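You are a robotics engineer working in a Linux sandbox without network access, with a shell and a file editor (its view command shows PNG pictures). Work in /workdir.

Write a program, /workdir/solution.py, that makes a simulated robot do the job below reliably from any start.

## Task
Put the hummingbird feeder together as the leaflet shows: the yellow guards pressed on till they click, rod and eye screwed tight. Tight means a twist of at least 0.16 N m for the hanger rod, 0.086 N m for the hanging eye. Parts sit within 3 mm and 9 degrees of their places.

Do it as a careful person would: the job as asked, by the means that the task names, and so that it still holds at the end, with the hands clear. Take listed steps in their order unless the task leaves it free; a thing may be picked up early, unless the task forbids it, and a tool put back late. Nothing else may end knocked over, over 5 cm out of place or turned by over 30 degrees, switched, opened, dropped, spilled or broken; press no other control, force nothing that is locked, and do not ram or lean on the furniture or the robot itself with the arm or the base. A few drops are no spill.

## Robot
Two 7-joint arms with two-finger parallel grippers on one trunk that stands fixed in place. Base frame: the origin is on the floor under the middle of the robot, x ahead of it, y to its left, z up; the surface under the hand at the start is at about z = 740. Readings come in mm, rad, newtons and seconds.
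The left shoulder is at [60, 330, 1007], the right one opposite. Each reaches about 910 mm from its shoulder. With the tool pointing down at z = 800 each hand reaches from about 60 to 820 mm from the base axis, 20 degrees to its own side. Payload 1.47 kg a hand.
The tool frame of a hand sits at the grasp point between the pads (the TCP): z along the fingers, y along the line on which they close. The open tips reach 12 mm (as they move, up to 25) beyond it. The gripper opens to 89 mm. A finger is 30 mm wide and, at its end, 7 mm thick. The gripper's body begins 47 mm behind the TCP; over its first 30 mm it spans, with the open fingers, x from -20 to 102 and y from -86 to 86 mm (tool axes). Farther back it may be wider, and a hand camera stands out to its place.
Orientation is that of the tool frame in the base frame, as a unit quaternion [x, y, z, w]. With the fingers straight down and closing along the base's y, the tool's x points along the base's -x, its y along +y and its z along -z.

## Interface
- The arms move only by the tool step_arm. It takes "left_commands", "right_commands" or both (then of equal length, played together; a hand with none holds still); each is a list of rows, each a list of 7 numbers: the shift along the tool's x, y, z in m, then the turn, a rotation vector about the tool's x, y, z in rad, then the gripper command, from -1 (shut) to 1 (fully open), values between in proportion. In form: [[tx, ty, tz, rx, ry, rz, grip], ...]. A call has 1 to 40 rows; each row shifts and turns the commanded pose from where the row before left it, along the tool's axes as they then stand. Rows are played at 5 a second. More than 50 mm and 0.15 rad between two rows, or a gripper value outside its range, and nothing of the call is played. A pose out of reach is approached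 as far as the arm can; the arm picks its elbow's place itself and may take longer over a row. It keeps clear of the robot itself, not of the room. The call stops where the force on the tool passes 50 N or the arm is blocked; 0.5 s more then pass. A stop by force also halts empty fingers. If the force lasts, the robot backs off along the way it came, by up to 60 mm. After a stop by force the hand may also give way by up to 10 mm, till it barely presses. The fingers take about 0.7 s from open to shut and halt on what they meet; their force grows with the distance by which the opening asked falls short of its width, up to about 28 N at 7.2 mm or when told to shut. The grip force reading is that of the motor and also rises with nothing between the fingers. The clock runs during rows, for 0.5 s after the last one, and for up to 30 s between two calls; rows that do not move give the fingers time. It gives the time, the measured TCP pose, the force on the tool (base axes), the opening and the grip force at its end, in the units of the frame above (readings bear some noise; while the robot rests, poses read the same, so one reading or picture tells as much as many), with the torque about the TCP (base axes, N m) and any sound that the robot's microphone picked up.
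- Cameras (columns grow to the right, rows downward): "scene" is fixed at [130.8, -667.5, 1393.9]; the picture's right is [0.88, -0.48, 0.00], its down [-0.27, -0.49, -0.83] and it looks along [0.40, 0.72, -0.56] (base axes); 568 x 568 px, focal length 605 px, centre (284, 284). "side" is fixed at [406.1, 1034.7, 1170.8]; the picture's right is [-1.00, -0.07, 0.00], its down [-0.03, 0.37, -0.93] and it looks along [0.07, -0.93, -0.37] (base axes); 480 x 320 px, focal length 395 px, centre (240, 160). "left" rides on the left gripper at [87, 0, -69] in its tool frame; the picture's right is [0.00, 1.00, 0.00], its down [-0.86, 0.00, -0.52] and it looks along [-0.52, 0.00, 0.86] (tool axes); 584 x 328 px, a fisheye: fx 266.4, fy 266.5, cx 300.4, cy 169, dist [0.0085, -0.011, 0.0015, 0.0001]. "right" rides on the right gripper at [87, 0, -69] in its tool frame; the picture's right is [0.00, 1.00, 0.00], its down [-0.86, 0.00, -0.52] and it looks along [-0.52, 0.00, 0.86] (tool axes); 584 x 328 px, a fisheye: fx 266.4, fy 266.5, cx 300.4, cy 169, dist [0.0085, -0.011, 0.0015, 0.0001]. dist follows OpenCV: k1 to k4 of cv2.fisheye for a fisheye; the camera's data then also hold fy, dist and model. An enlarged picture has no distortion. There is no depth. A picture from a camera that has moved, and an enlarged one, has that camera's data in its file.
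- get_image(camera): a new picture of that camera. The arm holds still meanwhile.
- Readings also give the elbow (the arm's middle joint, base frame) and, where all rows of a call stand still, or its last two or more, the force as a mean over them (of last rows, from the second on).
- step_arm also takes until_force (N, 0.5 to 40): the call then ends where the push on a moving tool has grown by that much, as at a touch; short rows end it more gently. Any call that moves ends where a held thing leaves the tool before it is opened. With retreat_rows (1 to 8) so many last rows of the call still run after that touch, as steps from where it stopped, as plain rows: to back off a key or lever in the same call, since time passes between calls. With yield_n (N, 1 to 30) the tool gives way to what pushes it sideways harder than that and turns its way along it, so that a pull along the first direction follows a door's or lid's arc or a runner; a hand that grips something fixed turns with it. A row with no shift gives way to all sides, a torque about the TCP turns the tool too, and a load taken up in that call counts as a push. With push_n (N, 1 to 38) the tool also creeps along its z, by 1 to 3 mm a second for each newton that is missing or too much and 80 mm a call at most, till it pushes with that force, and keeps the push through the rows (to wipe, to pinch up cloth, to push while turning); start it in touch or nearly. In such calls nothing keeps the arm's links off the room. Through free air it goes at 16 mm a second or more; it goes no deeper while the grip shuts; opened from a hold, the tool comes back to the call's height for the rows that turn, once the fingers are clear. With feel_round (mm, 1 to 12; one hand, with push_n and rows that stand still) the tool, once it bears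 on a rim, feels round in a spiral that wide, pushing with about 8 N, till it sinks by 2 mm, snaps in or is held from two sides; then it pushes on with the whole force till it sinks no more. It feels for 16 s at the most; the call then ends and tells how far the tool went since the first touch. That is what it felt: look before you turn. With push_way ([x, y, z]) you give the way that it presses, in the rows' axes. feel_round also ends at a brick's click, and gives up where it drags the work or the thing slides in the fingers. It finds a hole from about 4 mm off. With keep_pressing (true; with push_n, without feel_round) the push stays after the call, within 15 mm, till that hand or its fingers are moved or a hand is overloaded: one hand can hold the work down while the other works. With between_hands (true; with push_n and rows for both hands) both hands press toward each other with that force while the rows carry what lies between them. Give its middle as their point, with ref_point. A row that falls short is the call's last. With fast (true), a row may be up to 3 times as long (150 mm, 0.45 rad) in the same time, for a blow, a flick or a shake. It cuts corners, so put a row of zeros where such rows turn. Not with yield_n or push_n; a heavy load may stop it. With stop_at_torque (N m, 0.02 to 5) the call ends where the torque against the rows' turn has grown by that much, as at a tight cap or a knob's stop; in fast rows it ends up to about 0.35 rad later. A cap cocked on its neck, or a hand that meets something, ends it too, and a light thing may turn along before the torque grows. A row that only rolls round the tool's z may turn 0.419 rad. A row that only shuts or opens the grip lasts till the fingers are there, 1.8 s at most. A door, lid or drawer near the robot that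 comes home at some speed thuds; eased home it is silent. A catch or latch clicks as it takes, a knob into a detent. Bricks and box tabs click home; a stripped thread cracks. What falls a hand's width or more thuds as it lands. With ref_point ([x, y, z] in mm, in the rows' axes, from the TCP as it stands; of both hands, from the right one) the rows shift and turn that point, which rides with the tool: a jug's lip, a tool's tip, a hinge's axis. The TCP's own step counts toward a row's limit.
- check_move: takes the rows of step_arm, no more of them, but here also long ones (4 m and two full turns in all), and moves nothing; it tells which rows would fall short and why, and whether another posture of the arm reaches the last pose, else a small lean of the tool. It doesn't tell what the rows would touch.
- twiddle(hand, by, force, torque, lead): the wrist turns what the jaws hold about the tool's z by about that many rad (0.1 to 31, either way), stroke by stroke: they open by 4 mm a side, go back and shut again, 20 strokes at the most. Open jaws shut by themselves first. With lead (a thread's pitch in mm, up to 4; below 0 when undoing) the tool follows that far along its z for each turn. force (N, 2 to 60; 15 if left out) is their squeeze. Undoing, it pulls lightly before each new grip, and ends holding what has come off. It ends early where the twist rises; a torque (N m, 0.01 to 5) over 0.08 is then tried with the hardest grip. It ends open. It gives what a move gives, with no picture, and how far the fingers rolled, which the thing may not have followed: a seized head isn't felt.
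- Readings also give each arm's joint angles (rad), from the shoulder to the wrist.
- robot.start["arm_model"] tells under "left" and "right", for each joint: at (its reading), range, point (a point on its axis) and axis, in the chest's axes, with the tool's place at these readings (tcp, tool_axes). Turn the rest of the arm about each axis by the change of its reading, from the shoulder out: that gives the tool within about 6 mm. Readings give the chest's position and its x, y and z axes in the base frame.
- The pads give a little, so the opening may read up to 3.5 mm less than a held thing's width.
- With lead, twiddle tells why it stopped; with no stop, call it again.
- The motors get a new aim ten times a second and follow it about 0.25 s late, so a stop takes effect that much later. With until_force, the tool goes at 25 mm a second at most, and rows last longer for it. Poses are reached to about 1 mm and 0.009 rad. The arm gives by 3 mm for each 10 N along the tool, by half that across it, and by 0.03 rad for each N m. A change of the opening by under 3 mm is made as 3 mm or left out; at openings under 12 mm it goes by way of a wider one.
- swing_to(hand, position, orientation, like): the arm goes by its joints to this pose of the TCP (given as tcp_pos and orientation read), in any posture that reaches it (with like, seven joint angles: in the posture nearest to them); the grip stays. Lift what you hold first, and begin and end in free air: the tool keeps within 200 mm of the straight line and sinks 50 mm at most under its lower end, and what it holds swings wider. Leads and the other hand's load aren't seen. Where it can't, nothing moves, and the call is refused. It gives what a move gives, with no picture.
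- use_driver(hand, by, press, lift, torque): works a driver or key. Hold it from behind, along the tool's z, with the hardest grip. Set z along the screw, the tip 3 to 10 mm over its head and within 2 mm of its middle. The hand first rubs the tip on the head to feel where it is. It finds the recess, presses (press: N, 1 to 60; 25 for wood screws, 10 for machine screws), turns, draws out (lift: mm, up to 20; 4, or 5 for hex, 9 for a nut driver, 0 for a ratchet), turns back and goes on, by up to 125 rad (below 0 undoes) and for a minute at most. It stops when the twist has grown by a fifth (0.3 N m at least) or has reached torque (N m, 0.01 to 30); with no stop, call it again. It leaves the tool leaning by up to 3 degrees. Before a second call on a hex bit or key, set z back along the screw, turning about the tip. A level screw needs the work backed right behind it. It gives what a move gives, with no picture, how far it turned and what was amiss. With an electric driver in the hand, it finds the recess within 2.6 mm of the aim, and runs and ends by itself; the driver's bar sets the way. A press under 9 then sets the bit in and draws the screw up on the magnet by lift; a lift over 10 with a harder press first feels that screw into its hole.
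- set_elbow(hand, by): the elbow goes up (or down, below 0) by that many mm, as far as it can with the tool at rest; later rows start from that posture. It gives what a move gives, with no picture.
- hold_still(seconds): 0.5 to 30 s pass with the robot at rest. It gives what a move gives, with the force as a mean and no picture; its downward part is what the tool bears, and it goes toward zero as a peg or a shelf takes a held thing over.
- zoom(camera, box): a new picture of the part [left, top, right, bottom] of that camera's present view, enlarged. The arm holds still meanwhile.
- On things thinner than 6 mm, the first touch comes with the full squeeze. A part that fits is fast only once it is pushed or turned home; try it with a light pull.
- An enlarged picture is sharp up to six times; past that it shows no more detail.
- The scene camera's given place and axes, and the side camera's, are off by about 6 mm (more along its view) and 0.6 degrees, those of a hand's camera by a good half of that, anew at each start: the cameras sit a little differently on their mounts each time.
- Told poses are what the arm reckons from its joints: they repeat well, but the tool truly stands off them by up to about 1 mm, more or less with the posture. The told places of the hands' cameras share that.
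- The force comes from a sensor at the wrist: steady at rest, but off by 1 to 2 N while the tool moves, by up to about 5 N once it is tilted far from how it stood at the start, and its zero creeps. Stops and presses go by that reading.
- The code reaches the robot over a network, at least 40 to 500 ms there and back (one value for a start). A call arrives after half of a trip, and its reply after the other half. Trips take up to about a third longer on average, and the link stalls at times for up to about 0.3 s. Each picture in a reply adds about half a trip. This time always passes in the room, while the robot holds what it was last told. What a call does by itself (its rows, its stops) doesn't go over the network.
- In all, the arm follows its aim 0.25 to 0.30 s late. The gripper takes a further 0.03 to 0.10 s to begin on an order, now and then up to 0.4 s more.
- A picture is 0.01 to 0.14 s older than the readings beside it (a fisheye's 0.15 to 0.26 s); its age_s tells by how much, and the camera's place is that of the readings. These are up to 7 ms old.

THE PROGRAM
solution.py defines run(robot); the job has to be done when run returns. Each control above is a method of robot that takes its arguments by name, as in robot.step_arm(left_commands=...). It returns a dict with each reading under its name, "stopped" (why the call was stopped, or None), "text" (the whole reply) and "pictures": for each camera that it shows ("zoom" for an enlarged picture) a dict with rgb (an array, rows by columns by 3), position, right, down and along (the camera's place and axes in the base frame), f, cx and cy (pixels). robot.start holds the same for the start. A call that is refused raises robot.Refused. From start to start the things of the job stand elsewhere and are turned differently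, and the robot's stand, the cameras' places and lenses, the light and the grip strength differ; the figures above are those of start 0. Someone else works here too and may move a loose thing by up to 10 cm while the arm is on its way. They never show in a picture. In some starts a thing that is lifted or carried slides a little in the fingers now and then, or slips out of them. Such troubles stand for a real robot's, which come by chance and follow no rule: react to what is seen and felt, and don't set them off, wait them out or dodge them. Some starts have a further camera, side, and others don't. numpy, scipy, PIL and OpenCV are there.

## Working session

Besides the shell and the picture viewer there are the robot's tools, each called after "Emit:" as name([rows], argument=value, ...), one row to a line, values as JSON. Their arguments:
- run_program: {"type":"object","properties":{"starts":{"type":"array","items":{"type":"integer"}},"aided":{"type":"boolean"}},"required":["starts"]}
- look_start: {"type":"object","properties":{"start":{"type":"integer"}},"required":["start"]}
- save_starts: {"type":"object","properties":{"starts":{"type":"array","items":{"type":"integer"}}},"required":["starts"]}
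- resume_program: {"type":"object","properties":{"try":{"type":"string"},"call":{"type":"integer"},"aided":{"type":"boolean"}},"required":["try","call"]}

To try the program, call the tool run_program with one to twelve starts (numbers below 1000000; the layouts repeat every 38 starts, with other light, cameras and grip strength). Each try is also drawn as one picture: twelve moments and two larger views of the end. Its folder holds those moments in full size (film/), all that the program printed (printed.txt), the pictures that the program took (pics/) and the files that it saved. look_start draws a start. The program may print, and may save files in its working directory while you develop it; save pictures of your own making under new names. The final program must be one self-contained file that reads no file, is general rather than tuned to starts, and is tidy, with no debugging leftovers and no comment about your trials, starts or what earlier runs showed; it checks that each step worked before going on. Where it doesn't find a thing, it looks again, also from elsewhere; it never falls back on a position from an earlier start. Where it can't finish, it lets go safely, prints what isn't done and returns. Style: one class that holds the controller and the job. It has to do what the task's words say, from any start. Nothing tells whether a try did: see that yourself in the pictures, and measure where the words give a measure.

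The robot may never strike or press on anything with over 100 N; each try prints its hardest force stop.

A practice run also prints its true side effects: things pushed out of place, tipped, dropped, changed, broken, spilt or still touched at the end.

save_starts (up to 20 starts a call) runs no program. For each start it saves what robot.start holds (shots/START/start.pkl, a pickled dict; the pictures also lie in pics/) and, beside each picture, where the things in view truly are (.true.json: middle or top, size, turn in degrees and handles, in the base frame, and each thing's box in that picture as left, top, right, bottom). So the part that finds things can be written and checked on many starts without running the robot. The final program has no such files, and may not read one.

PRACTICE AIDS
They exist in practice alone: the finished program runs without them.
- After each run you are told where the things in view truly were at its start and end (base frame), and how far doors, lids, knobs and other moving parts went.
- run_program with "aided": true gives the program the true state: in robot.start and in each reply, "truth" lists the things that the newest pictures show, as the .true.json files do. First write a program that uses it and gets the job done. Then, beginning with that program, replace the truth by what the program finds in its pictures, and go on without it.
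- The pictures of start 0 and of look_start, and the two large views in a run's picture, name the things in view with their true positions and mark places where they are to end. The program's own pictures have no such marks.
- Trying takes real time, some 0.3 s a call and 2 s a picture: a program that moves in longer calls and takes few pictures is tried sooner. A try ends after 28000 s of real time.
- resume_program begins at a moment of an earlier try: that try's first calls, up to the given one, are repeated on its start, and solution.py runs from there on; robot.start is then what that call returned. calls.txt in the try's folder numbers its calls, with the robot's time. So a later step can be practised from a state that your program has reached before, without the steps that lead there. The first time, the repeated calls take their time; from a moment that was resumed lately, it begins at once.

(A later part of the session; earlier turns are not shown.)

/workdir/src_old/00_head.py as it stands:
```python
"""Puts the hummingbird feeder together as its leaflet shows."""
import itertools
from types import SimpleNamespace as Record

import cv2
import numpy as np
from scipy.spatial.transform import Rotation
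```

```bash
cd /workdir && cat src/00_head.py src/10_geom.py src/15_parts.py
```

```text
"""Puts the hummingbird feeder together as its leaflet shows."""
import functools
import itertools
from types import SimpleNamespace as Record

import cv2
import numpy as np
from scipy.optimize import least_squares
from scipy.spatial.transform import Rotation
# ---------------------------------------------------------------- geometry

UP = np.array([0.0, 0.0, 1.0])


def turn(axis, degrees):
    return cv2.Rodrigues(np.radians(degrees) * np.eye(3)['xyz'.index(axis)])[0]


def frame(place=(0, 0, 0), axes=None):
    T = np.eye(4)
    T[:3, 3] = place
    if axes is not None:
        T[:3, :3] = axes
    return T


def carry(T, points):
    return np.asarray(points, float) @ T[:3, :3].T + T[:3, 3]


def unit(v):
    v = np.asarray(v, float)
    return v / (np.linalg.norm(v, axis=-1, keepdims=True) + 1e-12)


def wrap(degrees, period=360.0):
    return (degrees + period / 2) % period - period / 2


def bearing(v):
    return float(np.degrees(np.arctan2(v[1], v[0])))


def heading(degrees):
    return turn('z', degrees)[:, 0]


def apart(a, b):
    return float(np.hypot(a[0] - b[0], a[1] - b[1]))


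def lean(T):
    """Angle in degrees between a frame's z axis and the vertical."""
    return float(np.degrees(np.arccos(np.clip(T[2, 2], -1, 1))))


def nudge(T, step, axes=np.eye(3)):
    """A frame shifted by step[:3] and turned about its origin by the rotation vector step[3:], along axes."""
    return frame(T[:3, 3] + axes @ step[:3], Rotation.from_rotvec(axes @ step[3:]).as_matrix() @ T[:3, :3])


def shifted(T, vector):
    return frame(T[:3, 3] + vector, T[:3, :3])


def raised(T, height):
    return shifted(T, UP * height)


def swung(T, centre, degrees):
    """A frame turned about the vertical through centre."""
    return frame(centre, turn('z', degrees)) @ frame(-centre) @ T


# ---------------------------------------------------------------- solids

def lathe(profile, colour=None, bore=0.0, T=np.eye(4), rims=None, petals=0.0):
    """A solid of revolution: (radius, height) pairs going up. rims lists those that are sharp; with
    petals, its outline is six arcs whose middles lie that far from the axis."""
    return Record(form='lathe', colour=colour, profile=np.array(profile, float), bore=bore, T=T, petals=petals,
                  rims=range(len(profile)) if rims is None else rims)


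def block(low, high, colour=None, T=np.eye(4)):
    return Record(form='block', colour=colour, low=np.array(low, float), high=np.array(high, float), T=T)


def ring(radius, wire, colour, T):
    return Record(form='ring', colour=colour, radius=radius, wire=wire, T=T)


def spokes(count):
    a = np.linspace(0, 2 * np.pi, count, endpoint=False)
    return a, np.stack([np.cos(a), np.sin(a), 0 * a], 1)


def scalloped(radius, petals, angle):
    off = (angle + np.pi / 6) % (np.pi / 3) - np.pi / 6
    return petals * np.cos(off) + np.sqrt(np.maximum((radius - petals) ** 2 - (petals * np.sin(off)) ** 2, 0))


def placed(solids, T):
    return [Record(**{**vars(solid), 'T': T @ solid.T}) for solid in solids]


def inside(solids, points):
    hit = np.zeros(points.shape[:-1], bool)
    for solid in solids:
        q = (points - solid.T[:3, 3]) @ solid.T[:3, :3]
        r = np.hypot(q[..., 0], q[..., 1])
        if solid.form == 'block':
            hit |= np.all((q > solid.low) & (q < solid.high), axis=-1)
        elif solid.form == 'ring':
            hit |= np.hypot(r - solid.radius, q[..., 2]) < 0.9 * solid.wire
        else:
            outer = np.interp(q[..., 2], solid.profile[:, 1], solid.profile[:, 0], left=-1, right=-1)
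            if solid.petals:
                outer = (outer > 0) * scalloped(outer, solid.petals, np.arctan2(q[..., 1], q[..., 0]))
            hit |= (r < outer) & (r >= solid.bore)
    return hit


def skin(solid):
    """Points spread over a solid's surface."""
    if solid.form == 'block':
        ticks = [np.linspace(a, b, 2 + int((b - a) / 6)) for a, b in zip(solid.low, solid.high)]
        return carry(solid.T, list(itertools.product(*ticks)))
    a, radial = spokes(36)
    if solid.form == 'ring':
        levels = [(solid.radius + solid.wire * x, solid.wire * z) for x, z, _ in spokes(4)[1]]
    else:
        levels = np.vstack([np.linspace(p, q, 2 + int((q[1] - p[1]) / 6))
                            for p, q in zip(solid.profile[:-1], solid.profile[1:])])
    petals = getattr(solid, 'petals', 0)
    return carry(solid.T, np.vstack([radial * (scalloped(r, petals, a)[:, None] if petals else r) + UP * z
                                     for r, z in levels]))


def solid_edges(solid, eye, gap):
    """Sharp edges and outlines of one solid seen from eye (its own frame): points, tangents, and a
    point just off each edge that lies in a neighbouring solid if the edge is only a seam."""
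    out = []
    if solid.form == 'ring':
        _, radial = spokes(int(2 * np.pi * solid.radius / gap))
        along = np.cross(UP, radial)
        across = solid.wire * unit(np.cross(along, eye - solid.radius * radial))
        return [(p, along, p, p) for p in (solid.radius * radial + across, solid.radius * radial - across)]
    if solid.form == 'block':
        for a, b, c in ((0, 1, 2), (1, 2, 0), (2, 0, 1)):
            n = max(2, int((solid.high[a] - solid.low[a]) / gap))
            for sb, sc in itertools.product((-1, 1), repeat=2):
                p = np.zeros((n, 3))
                p[:, a] = np.linspace(solid.low[a] + 0.7, solid.high[a] - 0.7, n)
                p[:, b] = solid.high[b] if sb > 0 else solid.low[b]
                p[:, c] = solid.high[c] if sc > 0 else solid.low[c]
                off = 0.3 * (sb * np.eye(3)[b] - sc * np.eye(3)[c])
                out.append((p, np.tile(np.eye(3)[a], (n, 1)), p + off, p - off))
        return out
    profile = solid.profile
    rims = [(*profile[i], 1) for i in solid.rims if profile[i, 0] > 0]
    if solid.bore:
        rims += [(solid.bore, profile[0, 1], -1), (solid.bore, profile[-1, 1], -1)]
    for r, z, side in rims:
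        a, radial = spokes(int(np.clip(2 * np.pi * r / gap, 12, 120)))
        p = radial * (scalloped(r, solid.petals, a)[:, None] if solid.petals and side > 0 else r) + UP * z
        beside = p + 0.3 * side * radial + UP * (-0.1 if z == profile[-1, 1] else 0.1)
        out.append((p, unit(np.roll(p, -1, axis=0) - np.roll(p, 1, axis=0)), beside, beside))
    for (r0, z0), (r1, z1) in zip(profile[:-1], profile[1:]):
        if z1 - z0 < 1.5 or solid.petals:
            continue
        cosine = (r0 + (r1 - r0) / (z1 - z0) * (eye[2] - z0)) / (np.hypot(eye[0], eye[1]) + 1e-9)
        if abs(cosine) >= 1:
            continue
        u = np.linspace(0, 1, max(2, int((z1 - z0) / gap)) + 2)[1:-1, None]
        for a in np.arctan2(eye[1], eye[0]) + np.array([-1, 1]) * np.arccos(cosine):
            radial = np.array([np.cos(a), np.sin(a), 0])
            low, high = radial * r0 + UP * z0, radial * r1 + UP * z1
            p = low + u * (high - low)
            out.append((p, np.tile(unit(high - low), (len(p), 1)), p + 0.3 * radial, p + 0.3 * radial))
    return out


def hidden(solids, points, eye):
    """Which points have a solid between them and the eye."""
    toward = unit(eye - points)
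    hit = inside(solids, points[:, None] + toward[:, None] * np.geomspace(0.5, 110, 44)[None, :, None]).any(axis=1)
    for solid in solids:
        if solid.form == 'lathe':       # the samples above can pass through a thin plate
            axis = solid.T[:3, 2]
            run = (solid.profile[:, 1].mean() - (points - solid.T[:3, 3]) @ axis) / (toward @ axis + 1e-9)
            hit |= (run > 3) & inside([solid], points + run[:, None] * toward)
    return hit


def visible_edges(solids, eye, gap, screens=()):
    """Points and tangents of the edges that show from eye; screens are further solids in the way."""
    pieces = []
    for solid in solids:
        for p, t, a, b in solid_edges(solid, (eye - solid.T[:3, 3]) @ solid.T[:3, :3], gap):
            pieces.append(np.hstack([carry(solid.T, p), t @ solid.T[:3, :3].T,
                                     carry(solid.T, a), carry(solid.T, b)]))
    p, t, a, b = np.split(np.vstack(pieces), 4, axis=1)
    keep = ~(inside(solids, a) | inside(solids, b))
    p, t = p[keep], t[keep]
    keep = ~hidden(list(solids) + list(screens), p, eye)
    return p[keep], t[keep]
# ---------------------------------------------------------------- the parts
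# Each part's frame lies in the middle of its underside, z up its hole; a perch's arm runs along x,
# and the eye's ring faces along y. Lengths are in mm.

PORT_RADIUS, POST_RADIUS = 47.0, 78.0       # where the cover's round and square pegs stand
PLATE, HUB_TOP, PORT_TOP, POST_TOP = 4.0, 20.0, 24.0, 18.5
RIM, STUD_TOP = 35.7, 68.0
FLOWER_TOP, GUARD_TOP, MOAT_TOP, COLLAR_TOP, ROD_TOP = 10.0, 14.0, 24.0, 96.0, 129.0
MAT_THICKNESS = 6.0
QUARTERS = [frame(axes=turn('z', 90 * k)) for k in range(4)]

UPRIGHT, LYING, UPSET = np.eye(3), turn('y', 90) @ turn('z', 90), turn('x', 180)


def kind_of_part(count, solids, beads, handles, rests, rights):
    """solids is its look; beads are the cylinders (x, y, bottom, top, radius) that it takes up;
    handles are (width, bottom, top, degrees between grips) of the stretches that can be gripped;
    rests are (attitude, degrees after which its look repeats, step) of the ways that it can lie;
    rights is the lean, in degrees, from which it safely falls back upright."""
    skins = [skin(solid) for solid in solids]
    points = np.vstack(skins + [np.zeros(3)])
    hulls = [skin(lathe([(r, low), (r, high)], T=frame([x, y, 0]))) for x, y, low, high, r in beads]
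    return Record(count=count, solids=solids, skins=skins, points=points, hulls=hulls, colour=solids[0].colour,
                  middle=(points.min(axis=0) + points.max(axis=0)) / 2, beads=np.array(beads, float),
                  size=np.linalg.norm(np.ptp(points, axis=0)) / 2, handles=handles, rests=rests, rights=rights)


KINDS = {
    'basin': kind_of_part(
        1, [lathe([(82, RIM - 1), (82, RIM - 0.7)], 'white', bore=80.3, rims=[1]),
            lathe([(9, 3), (7, 35)], 'white'),
            lathe([(3.9, 35), (3.9, STUD_TOP - 1.6), (2.85, STUD_TOP)], 'yellow', rims=[2])],
        [(0, 0, 0, RIM, 82), (0, 0, RIM, STUD_TOP, 7)],
        [(7.8, 40, 66, 15)], [(UPRIGHT, 1, 1)], 8),
    'cover': kind_of_part(
        1, [lathe([(92, 0.6), (92, PLATE - 0.6)], 'red'), lathe([(14, PLATE), (14, HUB_TOP)], 'red', bore=4.5)]
        + [lathe([(3.9, PLATE), (3.9, PORT_TOP - 2), (3.25, PORT_TOP)], 'red', rims=[2],
                 T=T @ frame([PORT_RADIUS, 0, 0])) for T in QUARTERS]
        + [block([POST_RADIUS - 2.75, -2.75, PLATE], [POST_RADIUS + 2.75, 2.75, POST_TOP], 'red', T)
           for T in QUARTERS],
        [(0, 0, 0, PLATE, 92), (0, 0, PLATE, HUB_TOP, 14)]
        + [(*r * T[:2, 0], PLATE, top, 4) for T in QUARTERS
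           for r, top in ((PORT_RADIUS, PORT_TOP), (POST_RADIUS, POST_TOP))],
        [(28, 7, HUB_TOP, 15)], [(UPRIGHT, 90, 5)], 8),
    'flower': kind_of_part(
        4, [lathe([(18, 0.4), (18, 7.4), (16.1, 9.4)], 'white', bore=4.45, petals=8)],
        [(0, 0, 0, FLOWER_TOP, 18)],
        [(34, 1.5, 8, 60)], [(UPRIGHT, 60, 12), (UPSET, 60, 12), (LYING, 360, 15)], 30),
    'guard': kind_of_part(
        4, [lathe([(8.47, 0), (8.47, 11.5), (5.95, GUARD_TOP)], 'yellow'),
            lathe([(1.7, 14.1), (1.7, 14.11)], rims=[1]), lathe([(4.2, -0.11), (4.2, -0.1)], rims=[0])],
        [(0, 0, 0, GUARD_TOP, 8.5)],
        [(17, 2.5, 11.5, 15)], [(UPRIGHT, 1, 1), (UPSET, 1, 1), (LYING, 360, 15)], 22),
    'perch': kind_of_part(
        4, [block([-7.15, -7.15, 0], [7.15, 7.15, 14.4], 'black'), block([-3.25, -3.25, 14.5], [3.25, 3.25, 14.51]),
            block([6, -2.7, 0], [30.5, 2.7, 4.2], 'black'),
            lathe([(1, -22), (2.45, -20), (2.45, 20), (1, 22)], 'black', rims=[],
                  T=frame([31.3, 0, 2.45], turn('x', 90)))],
        [(0, 0, 0, 14.4, 9.5), (13, 0, 0, 5, 4), (22, 0, 0, 5, 4)] + [(31, y, 0, 5, 4) for y in range(-18, 19, 6)],
        [(14.4, 2.5, 14.4, 180), (14.4, 6, 14.4, 90)], [(UPRIGHT, 360, 8)], 18),
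    'rod': kind_of_part(
        1, [lathe([(11.8, 0), (11.8, 20), (4.4, 25)], 'red'), lathe([(4.4, 25), (4.4, COLLAR_TOP - 2.5)], 'yellow'),
            lathe([(8.9, COLLAR_TOP - 2.5), (8.9, COLLAR_TOP)], 'yellow'),
            lathe([(2.95, COLLAR_TOP), (2.95, ROD_TOP - 1.2), (2, ROD_TOP)], 'yellow', rims=[2])],
        [(0, 0, 0, 25, 12), (0, 0, 93, COLLAR_TOP, 9)] + [(0, 0, z, z + 13, 5) for z in range(25, 117, 13)],
        [(6, 99, 128, 15), (23.6, 1, 20, 15)], [(UPRIGHT, 1, 1), (LYING, 360, 5)], 3),
    'moat': kind_of_part(
        1, [lathe([(25, 0), (25, MOAT_TOP)], 'red', bore=22.4),
            lathe([(6.55, 0), (6.55, MOAT_TOP)], 'red', bore=3.45, rims=[1]), lathe([(23, 0.1), (23, 2.5)], rims=[])],
        [(0, 0, 0, MOAT_TOP, 25)],
        [(50, 6, MOAT_TOP, 15)], [(UPRIGHT, 1, 1), (UPSET, 1, 1), (LYING, 360, 15)], 30),
    'eye': kind_of_part(
        1, [lathe([(10.6, 0), (10.6, 16), (4.5, 20)], 'black', rims=[0, 1]),
            lathe([(3.15, -0.11), (3.15, -0.1)], rims=[0]), ring(11, 1.7, 'yellow', frame([0, 0, 29.3], turn('x', 90)))],
        [(0, 0, 0, 18, 10.7), (0, 0, 18, 42, 11)],
        [(3.4, 22, 41, 180), (21, 1, 16, 15)], [(LYING, 360, 10), (UPRIGHT, 180, 15)], 19),
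}


def resting(kind, axes, place, ground):
    """The frame of a part that rests on the ground with these axes, its middle over place."""
    model = KINDS[kind]
    return frame([*(place[:2] - (axes @ model.middle)[:2]), ground - (model.points @ axes[2]).min()], axes)


def middle(part):
    return carry(part.T, KINDS[part.kind].middle)


def columns(kind, T):
    """The upright cylinders (x, y, bottom, top, radius) that hold a part with this frame."""
    x, y, low, high, radius = KINDS[kind].beads.T
    centre, half = carry(T, np.stack([x, y, (low + high) / 2], 1)), (high - low) / 2
    cosine, sine = abs(T[2, 2]), np.hypot(T[0, 2], T[1, 2])
    rise = half * cosine + radius * sine
    return np.column_stack([centre[:, :2], centre[:, 2] - rise, centre[:, 2] + rise, np.hypot(radius, half * sine)])
```

```bash
cd /workdir && cat src/20_cam.py src/30_find.py
```

```text
# ---------------------------------------------------------------- pictures

def make_view(picture, floor, mount):
    """A picture with its camera, in heights above floor; mount is the camera's true frame within its told one."""
    axes = np.array([picture['right'], picture['down'], picture['along']], float).T
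    told = frame(picture['position'] - UP * floor, Rotation.from_matrix(axes).as_matrix())
    return Record(rgb=np.asarray(picture['rgb']), told=told, T=told @ mount,
                  f=picture['f'], centre=np.array([picture['cx'], picture['cy']], float) - 0.5,
                  dist=picture.get('dist'), tone=None, screens=[])


def project(view, points, T=None):
    T = view.T if T is None else T
    q = (np.asarray(points, float) - T[:3, 3]) @ T[:3, :3]
    if view.dist is None:
        return view.centre + view.f * q[..., :2] / np.maximum(q[..., 2:], 1e-3)
    r = np.linalg.norm(q[..., :2], axis=-1, keepdims=True) + 1e-9
    a = np.arctan2(r, q[..., 2:])
    return view.centre + view.f * a * np.polyval([*view.dist[::-1], 1], a * a) * q[..., :2] / r


def sight(view, pixels):
    """Unit rays through pixels, in the base frame."""
    q = (np.asarray(pixels, float) - view.centre) / view.f
    r = np.linalg.norm(q, axis=-1, keepdims=True) + 1e-9
    a = np.arctan(r) if view.dist is None else r / np.polyval([*view.dist[::-1], 1], r * r)
    return np.concatenate([np.sin(a) * q / r, np.cos(a)], axis=-1) @ view.T[:3, :3].T


def on_level(view, pixels, z):
    ray = sight(view, pixels)
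    return view.T[:3, 3] + ray * (z - view.T[2, 3]) / np.minimum(ray[..., 2:], -1e-3)


def in_picture(view, pixels, border=2):
    height, width = view.rgb.shape[:2]
    return np.all((pixels >= border) & (pixels <= np.array([width, height]) - 1 - border), axis=-1)


def all_pixels(view):
    return np.dstack(np.indices(view.rgb.shape[:2])[::-1])


def sample(image, pixels):
    flat = np.asarray(pixels, np.float32).reshape(-1, 2)
    rows = -(-len(flat) // 1000)
    grid = np.resize(flat, (rows, 1000, 2))
    out = cv2.remap(image, grid, None, cv2.INTER_LINEAR, borderMode=cv2.BORDER_REPLICATE)
    return out.reshape(rows * 1000, -1)[:len(flat)].reshape(*np.shape(pixels)[:-1], -1)


def tone(view):
    """The picture as smoothed log colour, in which a change of hue counts for more than a shadow."""
    if view.tone is None:
        logs = np.log(cv2.GaussianBlur(view.rgb.astype(np.float32), (0, 0), 1.0) + 25)
        grey = logs.mean(axis=2, keepdims=True)
        view.tone = 2 * logs - 1.3 * grey
    return view.tone


def edge_normals(view, points, tangents):
    pixels = project(view, points)
    along = unit(project(view, points + 0.1 * tangents) - pixels)
    return pixels, np.stack([-along[:, 1], along[:, 0]], 1)


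def nearest_edges(view, pixels, normals, span):
    """Along each normal, the offset in pixels of the best edge within span, and its strength."""
    offsets = np.arange(-int(span) - 2, int(span) + 3)
    line = sample(tone(view), pixels[:, None] + normals[:, None] * offsets[None, :, None])
    slope = np.linalg.norm(line[:, 2:] - line[:, :-2], axis=2)
    before, here, after = slope[:, :-2], slope[:, 1:-1], slope[:, 2:]
    offsets = offsets[2:-2]
    merit = ((here >= before) & (here > after)) * np.sqrt(here) * np.exp(-(offsets / span) ** 2 * 1.5)
    best = merit.argmax(axis=1)
    before, here, after, merit = (a[np.arange(len(best)), best] for a in (before, here, after, merit))
    fraction = np.clip(0.5 * (before - after) / np.minimum(before - 2 * here + after, -1e-9), -0.5, 0.5)
    return offsets[best] + fraction, here * (merit > 0) * in_picture(view, pixels, span)


def edge_fit(views, place, guess, spread, spans=(1.6, 1.0, 0.6, 0.4), gap=1.2):
    """Refines the parameters guess so that a model's edges fall on those in the pictures.
    place(parameters, view) gives the solids, their frame and the camera's frame; spread is how far
    each parameter may be off; spans are the search widths in mm. Gives the parameters and the
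    share of the edges that were met."""
    x, spread = np.array(guess, float), np.array(spread, float)
    steps = np.diag(spread * 1e-3)
    share = 0.0
    for stage, span in enumerate(spans):
        if stage in (0, len(spans) - 2):
            models = []
            for view in views:
                solids, T, camera = place(x, view)
                back = np.linalg.inv(T)
                models.append(visible_edges(solids, carry(back, camera[:3, 3]), gap, placed(view.screens, back)))
        for _ in range(3):
            rows, misses, weights, met = [], [], [], []
            for view, (points, tangents) in zip(views, models):
                if len(points) < 8:
                    continue
                _, T, camera = place(x, view)
                seen = Record(**{**vars(view), 'T': camera, 'tone': tone(view)})
                pixels, normals = edge_normals(seen, carry(T, points), tangents @ T[:3, :3].T)
                scale = view.f / np.linalg.norm(carry(T, points).mean(axis=0) - camera[:3, 3])
                width = max(2.0, span * scale)
                offset, strength = nearest_edges(seen, pixels, normals, width)
                moved = [place(x + step, view) for step in steps]
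                rows.append(np.stack([((project(view, carry(M, points), C) - pixels) * normals).sum(axis=1)
                                      for _, M, C in moved], 1) / (1e-3 * scale))
                misses.append(offset / scale)
                weights.append(np.clip(strength / 0.15, 0, 1) ** 2 / (1 + (offset / (0.4 * width)) ** 2) ** 2)
                met.append(((np.abs(offset) < max(1.0, 0.3 * scale)) & (strength > 0.035))[in_picture(view, pixels)])
            if not rows:
                return x, 0.0
            J, miss, weight = np.vstack(rows), np.concatenate(misses), np.concatenate(weights)
            x = x + spread * np.linalg.solve(J.T @ (J * weight[:, None]) + np.eye(len(x)),
                                             J.T @ (miss * weight) - (x - guess) / spread)
            met = np.concatenate(met)
            share = float(met.sum() / max(len(met), 8))
    return x, share


def edge_field(view, shrink):
    """Edge direction (as a doubled angle) times a saturating strength, in a shrunken picture."""
    small = cv2.resize(tone(view), None, fx=shrink, fy=shrink, interpolation=cv2.INTER_AREA)
    gx, gy = (cv2.Sobel(small, cv2.CV_32F, dx, 1 - dx) / 4 for dx in (1, 0))
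    field = np.dstack([(gx * gx - gy * gy).sum(axis=2), 2 * (gx * gy).sum(axis=2)])
    field /= (gx * gx + gy * gy).sum(axis=2, keepdims=True) + 0.07 ** 2
    return cv2.GaussianBlur(field, (0, 0), 0.8)


def edge_search(view, solids, frames, span, grain=0.45, normal=UP, gap=1.5):
    """Slides the model's edges over the picture, by up to span mm from each of the frames and across
    normal. Gives (score, frame) for each, the best first."""
    scale = view.f / np.linalg.norm(frames[0][:3, 3] - view.T[:3, 3])
    shrink = min(1.0, 1 / (scale * grain))
    reach = int(np.ceil(span * scale * shrink))
    field = cv2.copyMakeBorder(edge_field(view, shrink), *[reach] * 4, cv2.BORDER_CONSTANT)
    found = []
    for T in frames:
        back = np.linalg.inv(T)
        points, tangents = visible_edges(solids, carry(back, view.T[:3, 3]), gap, placed(view.screens, back))
        points = carry(T, points)
        pixels, normals = edge_normals(view, points, tangents @ T[:3, :3].T)
        seen = in_picture(view, pixels, 2 / shrink)
        if seen.sum() < 12:
            found.append((0.0, T))
            continue
        cells = np.round((pixels[seen] + 0.5) * shrink - 0.5).astype(int)
        (nx, ny), low, high = normals[seen].T, cells.min(axis=0), cells.max(axis=0)
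        stencil = np.zeros((*(high - low + 1)[::-1], 2), np.float32)
        np.add.at(stencil, tuple((cells - low).T[::-1]), np.stack([nx * nx - ny * ny, 2 * nx * ny], 1))
        window = field[low[1]:high[1] + 2 * reach + 1, low[0]:high[0] + 2 * reach + 1]
        _, score, _, where = cv2.minMaxLoc(cv2.matchTemplate(window, stencil, cv2.TM_CCORR))
        middle = points[seen].mean(axis=0)
        ray = sight(view, project(view, middle) + (np.array(where) - reach) / shrink)
        shift = view.T[:3, 3] + ray * ((middle - view.T[:3, 3]) @ normal) / (ray @ normal) - middle
        found.append((score / (seen.sum() + 8), frame(T[:3, 3] + shift, T[:3, :3])))
    return sorted(found, key=lambda pair: -pair[0])
# ---------------------------------------------------------------- finding parts

def mat_colour(view):
    """The mat's colour straight below the camera, or None where it hardly shows there."""
    r, g, b = view.rgb[sight(view, all_pixels(view))[..., 2] < -0.85].T + 4.0
    teal = (g > 1.15 * r) & (b > 1.05 * r) & (g > 40)
    return np.median(np.stack([r[teal], g[teal], b[teal]]), axis=1) if teal.sum() > 3000 else None


def colour_masks(view, mat):
    """Which pixels have which colour, judged against the mat's so that the light doesn't matter."""
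    r, g, b = np.moveaxis(np.log((cv2.GaussianBlur(view.rgb.astype(np.float32), (0, 0), 0.8) + 4) / mat), 2, 0)
    warmth, yellowness = r - g, g - b
    red = warmth > 0.7 + 0.9 * np.maximum(yellowness, 0)
    yellow = (yellowness > 0.35) & (yellowness > 1.9 * (warmth - 0.25)) & (g > -1.6)
    grey = (warmth > 0.2) & (warmth < 0.47) & (yellowness < 0.16)
    black = (grey & (g < -0.45)) | ((g < -0.9) & (warmth > 0.1) & (warmth < 0.5)) | (g < -1.5)
    return {'red': red, 'yellow': yellow, 'white': grey & (g > -0.35), 'black': black & ~red & ~yellow,
            'mat': (warmth < 0.2) & (np.abs(yellowness) < 0.2) & (g > -1.3)}


def paint(view, clouds, grow=0):
    """The pixels covered by the convex hulls of these clouds of points."""
    mask = np.zeros(view.rgb.shape[:2], np.uint8)
    for points in clouds:
        pixels = np.clip(project(view, points), -4000, 4000)
        cv2.fillConvexPoly(mask, cv2.convexHull(np.round(pixels * 4).astype(np.int32)), 1, shift=2)
    return (cv2.dilate(mask, np.ones((2 * grow + 1,) * 2, np.uint8)) if grow else mask) > 0


def outline(view, kind, T):
    """The pixels that a part covers with its main colour."""
    model = KINDS[kind]
    return paint(view, [carry(T, points) for solid, points in zip(model.solids, model.skins)
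                        if solid.colour == model.colour])


def surroundings(view, part, margin):
    """The pixels within margin mm of all that a part takes up."""
    grow = int(np.ceil(margin * view.f / np.linalg.norm(middle(part) - view.T[:3, 3])))
    return paint(view, [carry(part.T, hull) for hull in KINDS[part.kind].hulls], grow)


def overlap(view, masks, kind, T):
    """How well a part's outline and the patch of its colour there agree, from 0 to 1."""
    colour = KINDS[kind].colour
    others = [carry(T, points) for solid, points in zip(KINDS[kind].solids, KINDS[kind].skins)
              if solid.colour not in (colour, None)]
    open_view = ~paint(view, others + [skin(screen) for screen in view.screens])
    drawn = outline(view, kind, T) & open_view
    _, labels = cv2.connectedComponents((masks[colour] & open_view).astype(np.uint8))
    patch = np.isin(labels, np.unique(labels[drawn])) & (labels > 0)
    return (drawn & patch).sum() / max((drawn | patch).sum(), 1)


def refine(view, solids, frames, span, spread, axes=np.eye(3)):
    """The frame, near one of frames, at which a model fits a picture best, and how well it does."""
    T = edge_search(view, solids, frames, span)[0][1]
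    step, share = edge_fit([view], lambda x, seen: (solids, nudge(T, x, axes), seen.T), np.zeros(6), spread)
    return nudge(T, step, axes), share


def freedom(T, level=True):
    """How far a resting part's place and turn may be off a first guess, in mm and rad."""
    if not level:
        return (2, 2, 3, 0.15, 0.15, 0.15)
    return (2, 2, 0.05, 1e-5, 1e-5, 0.1) if abs(T[2, 2]) > 0.99 else (2, 2, 0.5, 0.02, 0.02, 0.1)


def kinds_for(colour, area):
    """The kinds of part that a patch of this colour and area (mm²) may belong to."""
    if area > 6000:
        return {'white': ['basin'], 'red': ['cover']}.get(colour, [])
    return {'white': ['flower'], 'red': ['moat', 'rod'], 'yellow': ['guard'], 'black': ['perch', 'eye']}[colour]


def identify(view, masks, kinds, ray, ground, level):
    """The kind, frame and quality of the part that best explains what lies along a ray."""
    best = (None, None, 0.0)
    for kind in kinds:
        model = KINDS[kind]
        body = np.vstack([points for solid, points in zip(model.solids, model.skins) if solid.colour == model.colour])
        body = (body.min(axis=0) + body.max(axis=0)) / 2 if kind != 'basin' else UP * RIM
        for rank, (attitude, period, step) in enumerate(model.rests):
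            frames = []
            for yaw in range(0, period, step):
                T = resting(kind, turn('z', yaw) @ attitude, np.zeros(3), ground)
                centre = carry(T, body)
                T[:3, 3] += view.T[:3, 3] + ray * (centre[2] - view.T[2, 3]) / ray[2] - centre
                frames.append(T)
            T, share = refine(view, model.solids, frames, min(8 + model.size / 2, 45), freedom(frames[0], level))
            quality = share * overlap(view, masks, kind, T) * (0.85 if rank else 1.0)
            if quality > best[2]:
                best = (kind, T, quality)
            if quality > 0.65:
                return best
    return best
```

```bash
cd /workdir && cat src/40_hand.py && sed -n 1,330p src/50_job.py
```

```text
# ---------------------------------------------------------------- the hands

HANDS = ('left', 'right')
FULLY_OPEN = 88.8
PAD_HALF, PAD_LENGTH = 15.0, 35.0
TOOL_LENGTH, WRIST_OFFSET, ARM_REACH = 247.0, 76.0, 634.0
ROLL_RANGE = 150.0          # degrees that the hand may turn either way from facing away from its shoulder


def tool_axes(yaw, pitch=0.0):
    """Fingers down, the camera standing out toward yaw; a pitch above 0 raises the camera."""
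    return turn('z', yaw) @ np.diag([1.0, -1.0, -1.0]) @ turn('y', pitch)


def rolled(T, degrees):
    """A tool's pose turned about its own z axis; anticlockwise from above where it points down."""
    return T @ frame(axes=turn('z', -degrees))


def tool_swing(T):
    """The rotation vector that leans a tool off the vertical."""
    axis = np.cross(-UP, T[:3, 2])
    return unit(axis) * np.arctan2(np.linalg.norm(axis), -T[2, 2])


def tool_yaw(T):
    """A tool's yaw once its swing is taken out."""
    return bearing(T[:2, 0] + T[:2, 2] * T[2, 0] / (1 - T[2, 2]))


def tip_reach(opening):
    """How far the fingertips stand beyond the TCP."""
    return np.sqrt(55.0 ** 2 - (opening / 2 - 9) ** 2) - 29.9


def finger_solids(opening):
    half, tip = opening / 2, tip_reach(opening)
    return [block([-16.5, min(side * (half + a), side * (half + b)), -47],
                  [16.5, max(side * (half + a), side * (half + b)), tip - back])
            for side in (-1, 1) for a, b, back in ((-0.5, 10, -1.5), (9, 18, 9), (17, 34, 40))]


@functools.lru_cache(None)
def hand_balls(opening):
    """Balls (x, y, z, radius) in the tool's frame that outline the gripper, its camera and the wrist."""
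    half, tip = opening / 2, tip_reach(opening)
    balls = [(x, side * (half + out), tip - back, 0) for x in np.linspace(-PAD_HALF, PAD_HALF, 7) for side in (-1, 1)
             for out, back in ((0, 0), (4, 0), (7.5, 0), (9, 11), (16, 17), (17, 33), (30, 40), (41, 50))]
    balls += [(x, y, -57, 10) for x in (-10, 10) for y in np.linspace(-half - 32, half + 32, 9)]
    balls += [(x, y, z, 10) for x in (30, 50, 70, 92) for y in (-25, 0, 25) for z in (-57, -85)]
    balls += [(0, 0, -115, 44), (0, 0, -150, 50), (0, 0, -190, 55), (0, 0, -240, 68)]
    return np.array(balls, float)


def hand_columns(T, opening):
    balls = hand_balls(round(opening))
    centre, radius = carry(T, balls[:, :3]), balls[:, 3]
    return np.column_stack([centre[:, :2], centre[:, 2] - radius, centre[:, 2] + radius, radius])


def gaps(movers, standing):
    """For each pair of a moving and a standing column: the gap sideways, and that from above."""
    sideways = np.hypot(movers[:, None, 0] - standing[:, 0], movers[:, None, 1] - standing[:, 1])
    return sideways - movers[:, None, 4] - standing[:, 4], movers[:, None, 2] - standing[:, 3]


def clearance(movers, standing):
    """The least gap between two sets of columns; one from above counts more, as heights are better known."""
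    sideways, above = gaps(movers, standing)
    return np.maximum(sideways, 5 * above).min(initial=100.0)


def jaw_opening(width):
    """The opening with which to come at a thing of this width."""
    return min(FULLY_OPEN, max(width + 12, 20))


def grips(part, ground, pitches):
    """Ways to grip a resting part with the jaws closing level, whatever is around it. hold is the
    tool's frame within the part's; the cost grows with the pitch and with a grip near a pad's edge."""
    model, axis, back = KINDS[part.kind], part.T[:3, 2], np.linalg.inv(part.T)
    points = carry(part.T, model.points)
    standing = abs(axis[2]) > 0.7
    found = []
    for rank, (width, low, high, step) in enumerate(model.handles):
        line = carry(part.T, UP * np.arange(low, high + 0.1, 0.5)[:, None])
        if standing:
            yaws, tips = bearing(part.T[:, 0]) + np.arange(0, 360, step), line[:, 2].min()
        elif step <= 60:
            yaws, tips = bearing(axis) + np.array([0, 180]), line[:, 2].min() - 9
        else:
            continue
        tip, tips = tip_reach(width), max(tips, ground + 1.0)
        for pitch, shift in itertools.product(pitches, np.arange(-24, 25, 2)):
            for index, yaw in enumerate(yaws):
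                axes = tool_axes(yaw, pitch)
                T = frame(line.mean(axis=0) + shift * heading(yaw) - tip * axes[:, 2], axes)
                T[2, 3] += tips - (T[2, 3] + tip * axes[2, 2] - PAD_HALF * abs(axes[2, 0]))
                if index == 0 or step > 60 or not standing:
                    x, _, z = ((line - T[:3, 3]) @ axes).T
                    held = (np.abs(x) < PAD_HALF) & (z < tip) & (z > tip - PAD_LENGTH)
                    sound = held.sum() >= 7 and fits_between_jaws((points - T[:3, 3]) @ axes, width)
                    cost = sound and (rank + abs(pitch) / 12 + abs(x[held].mean()) / 5 + 20 / held.sum())
                if sound:
                    found.append(Record(hold=back @ T, handle=rank, width=width, cost=cost))
    return sorted(found, key=lambda grip: grip.cost)


def fits_between_jaws(points, width):
    """Whether a part's points (in the tool's frame) keep out of the closing fingers and the palm."""
    x, y, z = np.abs(points[:, 0]), np.abs(points[:, 1]), points[:, 2]
    behind = tip_reach(width) - z
    outer = jaw_opening(width) / 2 + np.interp(behind, [0, 11, 17, 33, 50], [9, 10, 17, 18, 42])
    fingers = (x < PAD_HALF + 1.5) & (behind > -1) & (y > width / 2 + 1.8) & (y < outer)
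    palm = (z < -41) & (points[:, 0] > -26) & (points[:, 0] < 106) & (y < 60)
    return not (fingers | palm).any()


def landings(kind, choices, wanted, play):
    """Those grips with which the wrist can tip a part to within play degrees of the wanted lean and
    set it down; landing is the tool's pose for that, with the part over the origin."""
    for grip in choices:
        best = None
        for pitch in range(-30, 67, 3):
            axes = tool_axes(0, pitch) @ grip.hold[:3, :3].T
            off = abs(lean(axes) - wanted)
            if off <= play:
                T = resting(kind, axes, np.zeros(3), 0.0) @ grip.hold
                drop = max(0.0, 1.2 - hand_columns(T, grip.width)[:, 2].min())
                cost = grip.cost + off / 6 + drop + abs(pitch) / 15
                if drop < 8 and (best is None or cost < best.cost):
                    best = Record(**{**vars(grip), 'cost': cost, 'landing': raised(T, drop)})
        if best:
            yield best
# ---------------------------------------------------------------- the job

TABLE_HEIGHT = 740.0
HOVER = 70.0                # height above a grip from which the hand looks at it
MARGIN = 12.0               # gap kept on the way
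LEAFLET_SLOPE = 0.36        # the leaflet leans back from the mat's far edge by this much for each mm of height
ATTEMPTS = 7
SIDE = {'left': 1, 'right': -1}
OTHER = {'left': 'right', 'right': 'left'}
PITCHES = (0, 15, -15, 30, -30, 42, 54)
STATIONS = ((560, 230), (470, 110), (680, 150), (470, 400), (660, 420))      # camera places on a hand's side
COVER_TOP = RIM + PLATE
ROD_FOOT = RIM + HUB_TOP

# Where each kind of part belongs within the feeder, and the height of the peg's top that it goes over.
SEATS = {
    'cover': ([frame(UP * RIM)], STUD_TOP),
    'flower': ([T @ frame([PORT_RADIUS, 0, COVER_TOP], T[:3, :3].T) for T in QUARTERS], RIM + PORT_TOP),
    'guard': ([T @ frame([PORT_RADIUS, 0, COVER_TOP + FLOWER_TOP]) for T in QUARTERS], RIM + PORT_TOP),
    'perch': ([T @ frame([POST_RADIUS, 0, COVER_TOP]) for T in QUARTERS], RIM + POST_TOP),
    'rod': ([frame(UP * ROD_FOOT)], STUD_TOP),
    'moat': ([frame(UP * (ROD_FOOT + COLLAR_TOP))], ROD_FOOT + ROD_TOP),
    'eye': ([frame(UP * (ROD_FOOT + COLLAR_TOP + MOAT_TOP))], ROD_FOOT + ROD_TOP),
}
# The screwed parts: the twist that is tight (N m), the thread's pitch, the strokes (width and height of
# the grip, degrees in all and in each row), and the grip for the last twist (handle, pitch).
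THREADS = {
    'rod': Record(tight=0.16, lead=1.3, width=17.8, tips=COLLAR_TOP - 10, sweep=270, rate=23, handle=1, pitch=-30),
    'eye': Record(tight=0.086, lead=1.0, width=3.4, tips=26, sweep=180, rate=5, handle=0, pitch=0),
}


class Setback(Exception):
    """A step didn't go as planned and has to be begun afresh."""


class FeederJob:
    """Drives the robot and builds the feeder. Heights are reckoned from the top of the mat."""

    def __init__(self, robot):
        self.robot, self.last = robot, robot.start
        self.floor = dict.fromkeys(HANDS, TABLE_HEIGHT + MAT_THICKNESS)
        self.mount = dict.fromkeys(HANDS, np.eye(4))
        self.opening = dict.fromkeys(HANDS, FULLY_OPEN)
        self.held = dict.fromkeys(HANDS)
        self.aim, self.shoulder, self.wide, self.lens, self.mat_colour = {}, {}, {}, {}, {}
        for hand in HANDS:
            self.aim[hand] = self.pose(hand)
            self.shoulder[hand] = (np.array(robot.start['chest position']) - UP * self.floor[hand]
                                   + robot.start['arm_model'][hand]['point'][0])
            self.wide[hand] = make_view(robot.start['pictures'][hand], self.floor[hand], np.eye(4))
            self.lens[hand] = np.linalg.inv(self.pose(hand)) @ self.wide[hand].told
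        self.mat = None         # the mat's middle, axes and half sizes
        self.site = None        # where the feeder is to be built
        self.feeder = None      # the frame of the basin on its site, turned as the cover is
        self.parts = []         # those at rest; seat is a mounted part's frame within the feeder
        self.strays = []        # places of patches of colour that weren't recognised
        self.heard = ''
        self.setbacks = 0
        self.chance = np.random.default_rng(0)

    # ------------------------------------------------------------ moving

    def pose(self, hand):
        return frame(np.array(self.last[f'{hand}_tcp_pos']) - UP * self.floor[hand],
                     Rotation.from_quat(self.last[f'{hand}_orientation']).as_matrix())

    def width(self, hand):
        return self.last[f'{hand}_gripper_width']

    def force(self, hand):
        return np.array(self.last.get(f'{hand}_mean force', self.last[f'{hand}_contact_force']), float)

    def facing(self, hand, place):
        return bearing(place[:2] - self.shoulder[hand][:2])

    def roll(self, hand, T):
        return wrap(tool_yaw(T) - self.facing(hand, T[:3, 3]))

    def between(self, hand, start, goal, pace):
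        """Poses, one to a row, that lead straight from start to goal without passing the wrist's stop."""
        first, last = (np.array([*T[:3, 3], *tool_swing(T), self.facing(hand, T[:3, 3]) + self.roll(hand, T)])
                       for T in (start, goal))
        change = last - first
        count = max(np.linalg.norm(change[:3]) / pace,
                    (np.linalg.norm(change[3:6]) + np.radians(abs(change[6]))) / 0.145)
        return [frame(p[:3], Rotation.from_rotvec(p[3:6]).as_matrix() @ tool_axes(p[6]))
                for p in np.linspace(first, last, max(1, int(np.ceil(count))) + 1)[1:]]

    def follow(self, hand, poses, **stops):
        """Takes the tool through poses, a row each, and tells whether one of the stops cut that short."""
        for first in range(0, len(poses), 40):
            rows = []
            for T in poses[first:first + 40]:
                step = np.linalg.inv(self.aim[hand]) @ T
                rows.append(np.round([*step[:3, 3] / 1000, *Rotation.from_matrix(step[:3, :3]).as_rotvec(),
                                      2 * self.opening[hand] / FULLY_OPEN - 1], 7).tolist())
                self.aim[hand] = T
            self.last = self.robot.step_arm(**{f'{hand}_commands': rows}, **stops)
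            self.heard += self.last['text']
            if self.last['stopped'] or 'push_n' in stops:
                self.aim[hand] = self.pose(hand)
            if self.held[hand] and self.width(hand) < max(1.0, self.held[hand].width - 6):
                lost, self.held[hand] = self.held[hand], None
                raise Setback(f'the {lost.kind} slipped out of the fingers')
            if self.last['stopped'] and not stops:
                raise Setback(self.last['stopped'])
            if self.last['stopped']:
                return True
        return False

    def move(self, hand, *goals, pace=45.0, rest=1):
        """Moves the tool through free air, straight from goal to goal."""
        for _ in range(2):
            poses = [self.aim[hand]]
            for goal in goals:
                poses += self.between(hand, poses[-1], goal, pace) + [goal]
            self.follow(hand, poses[1:] + poses[-1:] * (rest - 1))
            miss = np.linalg.inv(self.aim[hand]) @ self.pose(hand)
            distance, angle = np.linalg.norm(miss[:3, 3]), Rotation.from_matrix(miss[:3, :3]).magnitude()
            if distance < (1.5 if rest > 1 else 5.0) and angle < (0.012 if rest > 1 else 0.04):
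                return
            self.follow(hand, poses[-1:] * 3)
            self.aim[hand], goals, rest = self.pose(hand), goals[-1:], 3
        if distance > 3.0 or angle > 0.03:
            raise Setback(f'the {hand} hand fell short of its goal')

    def settle(self, hand, goal):
        """Brings the tool to a nearby pose as exactly as the joints allow."""
        self.move(hand, goal, pace=10.0, rest=2)
        for _ in range(2):
            miss = goal[:3, 3] - self.pose(hand)[:3, 3]
            if np.hypot(*miss[:2]) > 0.35:
                self.follow(hand, [shifted(self.aim[hand], 0.7 * miss)] * 2)

    def lower(self, hand, depth, pace, force=4.0):
        """Lowers the tool by depth or until it touches, and tells whether it did touch."""
        start = self.aim[hand]
        touched = self.follow(hand, self.between(hand, start, raised(start, -depth), pace), until_force=force)
        self.aim[hand] = raised(start, self.aim[hand][2, 3] - start[2, 3])
        return touched

    def rise(self, hand, height, pace=25.0, rest=1):
        self.move(hand, raised(self.aim[hand], height), pace=pace, rest=rest)

    def set_jaws(self, hand, opening):
        if opening != self.opening[hand]:
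            self.opening[hand] = opening
            self.follow(hand, [self.aim[hand]])

    def bulk(self, hand, T):
        """The columns that the hand and its load take up in this pose."""
        movers, load = hand_columns(T, max(self.opening[hand], self.width(hand))), self.held[hand]
        return np.vstack([movers, columns(load.kind, T @ np.linalg.inv(load.hold))]) if load else movers

    def standing(self, without=None):
        """The columns of everything at rest."""
        return np.vstack([np.zeros((0, 5))] + [columns(part.kind, part.T) for part in self.parts if part is not without]
                         + [[[*place[:2], 0, 20, 12]] for place in self.strays])

    def leaflet_gap(self, movers):
        depth = (movers[:, :2] - self.mat.middle) @ self.mat.axes[:, 0] + movers[:, 4]
        return (self.mat.half[0] + 8 + LEAFLET_SLOPE * movers[:, 2] - depth).min()

    def lifted(self, hand, T, standing=None):
        """The pose, raised as far as it takes to keep the hand and its load clear of everything."""
        movers = self.bulk(hand, T)
        sideways, above = gaps(movers, self.standing() if standing is None else standing)
        return raised(T, MARGIN - min(above[sideways < MARGIN].min(initial=MARGIN), movers[:, 2].min()))

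    def travel(self, hand, goal, rest=1):
        """Takes the hand to a pose, over whatever is in the way but no higher than it must."""
        corners = [self.aim[hand], goal]
        if self.mat is not None and apart(corners[0][:3, 3], goal[:3, 3]) > 25:
            for index, T in enumerate(corners[:]):
                sweep = self.leaflet_gap(np.array([[*T[:2, 3], T[2, 3] + 40, 0, 115]]))
                if sweep < 0:
                    corners.insert(-1 if index else 1, shifted(T, np.append(sweep * self.mat.axes[:, 0], 0)))
        standing = self.standing()
        path = [T for a, b in zip(corners, corners[1:]) for T in self.between(hand, a, b, 12.0)]
        heights = [(T[2, 3], self.lifted(hand, T, standing)[2, 3]) for T in path]
        level = max([needed for height, needed in heights if needed > height + 1], default=None)
        if level is not None:
            corners = [corners[0]] + [raised(T, max(0, level - T[2, 3])) for T in corners] + [goal]
        self.move(hand, *[b for a, b in zip(corners, corners[1:]) if not np.allclose(a, b)] or [goal], rest=rest)

    def park(self, hand):
        place = np.array([380.0, 440 * SIDE[hand], 250])
        if np.linalg.norm(self.aim[hand][:3, 3] - place) > 10:
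            self.travel(hand, frame(place, tool_axes(0)))

    def unwind(self, hand):
        """Rolls the wrist to the middle of its range."""
        model = self.robot.start['arm_model'][hand]
        angle = np.degrees(self.last[f'{hand}_joint angles'][6]) * np.sign(model['axis'][6][2])
        start = self.aim[hand]
        self.follow(hand, [rolled(start, -part) for part in np.linspace(0, angle, 10)])

    # ------------------------------------------------------------ looking

    def view_of(self, hand, picture):
        view, load = make_view(picture, self.floor[hand], self.mount[hand]), self.held[hand]
        view.screens = placed(finger_solids(self.width(hand)), self.pose(hand))
        view.load = placed(KINDS[load.kind].solids, self.carried(hand)) if load else []
        return view

    def picture(self, hand):
        return self.view_of(hand, self.robot.get_image(camera=hand)['pictures'][hand])

    def zoom(self, hand, point, radius):
        wide, camera = self.wide[hand], self.pose(hand) @ self.lens[hand] @ self.mount[hand]
        half = wide.f * np.arctan(radius / np.linalg.norm(point - camera[:3, 3]))
        box = np.clip(project(wide, point, camera) + [[-half], [half]], 0, wide.rgb.shape[1::-1])
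        if np.ptp(box, axis=0).min() < half:
            raise Setback('a thing is out of view')
        return self.view_of(hand, self.robot.zoom(camera=hand, box=box.ravel().tolist())['pictures']['zoom'])

    def carried(self, hand):
        return self.pose(hand) @ np.linalg.inv(self.held[hand].hold)

    def loose(self, kind=None):
        return [part for part in self.parts if part.seat is None and kind in (None, part.kind)]

    def mounted(self, kind=None):
        return [part for part in self.parts if part.seat is not None and kind in (None, part.kind)]

    def forget(self, part):
        self.parts = [other for other in self.parts if other is not part]

    def inside_mat(self, places):
        """How far places lie inside the mat's edge."""
        return (self.mat.half - np.abs((places[..., :2] - self.mat.middle) @ self.mat.axes)).min(axis=-1)

    def ground(self, place, radius):
        """The height on which a thing at this place rests, and whether it can lie level there."""
        if self.mounted('cover') and apart(place, self.feeder[:3, 3]) < 88:
            return COVER_TOP, False
        depth = self.inside_mat(place)
        return (0.0 if depth > 0 else -MAT_THICKNESS), depth > 0.6 * radius + 5 or depth < -radius - 5

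    def measure_mat(self, views):
        points = []
        for hand, view in views.items():
            self.mat_colour[hand] = mat_colour(view)
            if self.mat_colour[hand] is None:
                raise Setback('the mat is not in view')
            mask = colour_masks(view, self.mat_colour[hand])['mat'] & (sight(view, all_pixels(view))[..., 2] < -0.5)
            mask = cv2.morphologyEx(mask.astype(np.uint8), cv2.MORPH_OPEN, np.ones((5, 5), np.uint8))
            _, labels, stats, _ = cv2.connectedComponentsWithStats(mask)
            points.append(on_level(view, all_pixels(view)[labels == 1 + stats[1:, 4].argmax()], 0)[:, :2])
        points = np.vstack(points)
        axes = turn('z', wrap(cv2.minAreaRect(points.astype(np.float32))[2], 90))[:2, :2]
        low, high = np.percentile(points @ axes, [0.05, 99.95], axis=0)
        self.mat = Record(middle=axes @ (low + high) / 2, axes=axes, half=(high - low) / 2)

    def look_from(self, hand, place):
        """Sets the hand's camera high over a place, looking straight down."""
        self.park(OTHER[hand])
        axes = tool_axes(0, 31)
        self.travel(hand, frame([*place[:2], 335] - axes @ self.lens[hand][:3, 3], axes), rest=3)

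    def examine(self, hand, kinds, place):
        """Takes a close look at a place and notes the part, of one of these kinds, that lies there."""
        size = max(KINDS[kind].size for kind in kinds)
        view = self.zoom(hand, place, size + 20 if size > 90 else 50)
        view.screens += self.feeder_solids(place, 80)
        ground, level = self.ground(place, 30 if 'perch' in kinds else min(size, 25))
        kind, T, quality = identify(view, colour_masks(view, self.mat_colour[hand]), kinds,
                                    unit(place - view.T[:3, 3]), ground, level)
        if quality < 0.3:
            return None
        part = Record(kind=kind, T=T, seat=None, level=level or (lean(T) < 2 and abs(T[2, 3]) < 1))
        for other in self.loose(kind):
            if apart(middle(other), middle(part)) < 0.5 * KINDS[kind].size + 5:
                self.forget(other)
        self.parts.append(part)
        if len(self.loose(kind) + self.mounted(kind)) > KINDS[kind].count:
            self.forget(self.loose(kind)[0])
        return part

    def scan(self, hand):
        """Brings the list of loose parts up to date with a wide picture."""
        view = self.picture(hand)
        masks, pixels = colour_masks(view, self.mat_colour[hand]), all_pixels(view)
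        drop, places = -sight(view, pixels)[..., 2], on_level(view, pixels, 6)
        areas = ((view.T[2, 3] - 6) / view.f) ** 2 / np.maximum(drop, 0.1) ** 3
        local = np.abs((places[..., :2] - self.mat.middle) @ self.mat.axes)
        clear = (drop > 0.6) & in_picture(view, pixels, 12) & ~paint(view, [skin(s) for s in view.screens], 3)
        searched = clear & np.all(local < self.mat.half + (-4, 70), axis=-1)
        taken = {id(part): surroundings(view, part, 5) for part in self.parts}
        for part in self.loose():
            drawn = outline(view, part.kind, part.T)
            shown = drawn & clear & ~np.any([drawn & False] + [m for key, m in taken.items() if key != id(part)], 0)
            if shown.sum() > 0.7 * drawn.sum() > 20 and masks[KINDS[part.kind].colour][shown].mean() < 0.25:
                self.forget(part)
        known = np.any([clear & False] + [taken[id(part)] for part in self.parts], axis=0)
        self.strays = [place for place in self.strays if not sample(clear.astype(np.uint8), project(view, place))[0]]
        for colour in ('red', 'white', 'black', 'yellow'):
            mask = (masks[colour] & searched).astype(np.uint8)
            mask = cv2.morphologyEx(mask, cv2.MORPH_CLOSE if colour == 'black' else cv2.MORPH_OPEN, np.ones((3, 3)))
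            count, labels = cv2.connectedComponents(mask)
            for label in range(1, count):
                patch = (labels == label) & ~known
                area = areas[patch].sum()
                if area < (350 if colour == 'white' else 90):
                    continue
                place = on_level(view, np.average(pixels[patch], axis=0, weights=areas[patch]), 6)
                kinds = [kind for kind in kinds_for(colour, area) if len(self.mounted(kind)) < KINDS[kind].count]
                part = kinds and self.examine(hand, kinds, place)
                if part:
                    known |= surroundings(view, part, 5)
                elif self.inside_mat(place) > 0:
                    self.strays.append(place)

    def missing(self):
        return [kind for kind, model in KINDS.items() if len(self.loose(kind) + self.mounted(kind)) < model.count]

    def survey(self):
        """Looks the table over, from more and more places until every part is accounted for."""
        for index, (x, y) in enumerate(STATIONS):
            for hand in sorted(HANDS, key=lambda hand: -self.aim[hand][0, 3]):
                if index == 0 or self.missing():
                    self.set_jaws(hand, 0.0 if index % 2 else FULLY_OPEN)
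                    self.look_from(hand, (x, y * SIDE[hand]))
                    self.scan(hand)

    def locate(self, view, part, span):
        """Where a part that lies near its noted place truly is."""
        turns = (0,) if part.kind not in ('cover', 'flower', 'perch', 'eye') and lean(part.T) < 45 else range(-12, 13, 4)
        frames = [swung(part.T, middle(part), angle) for angle in turns]
```

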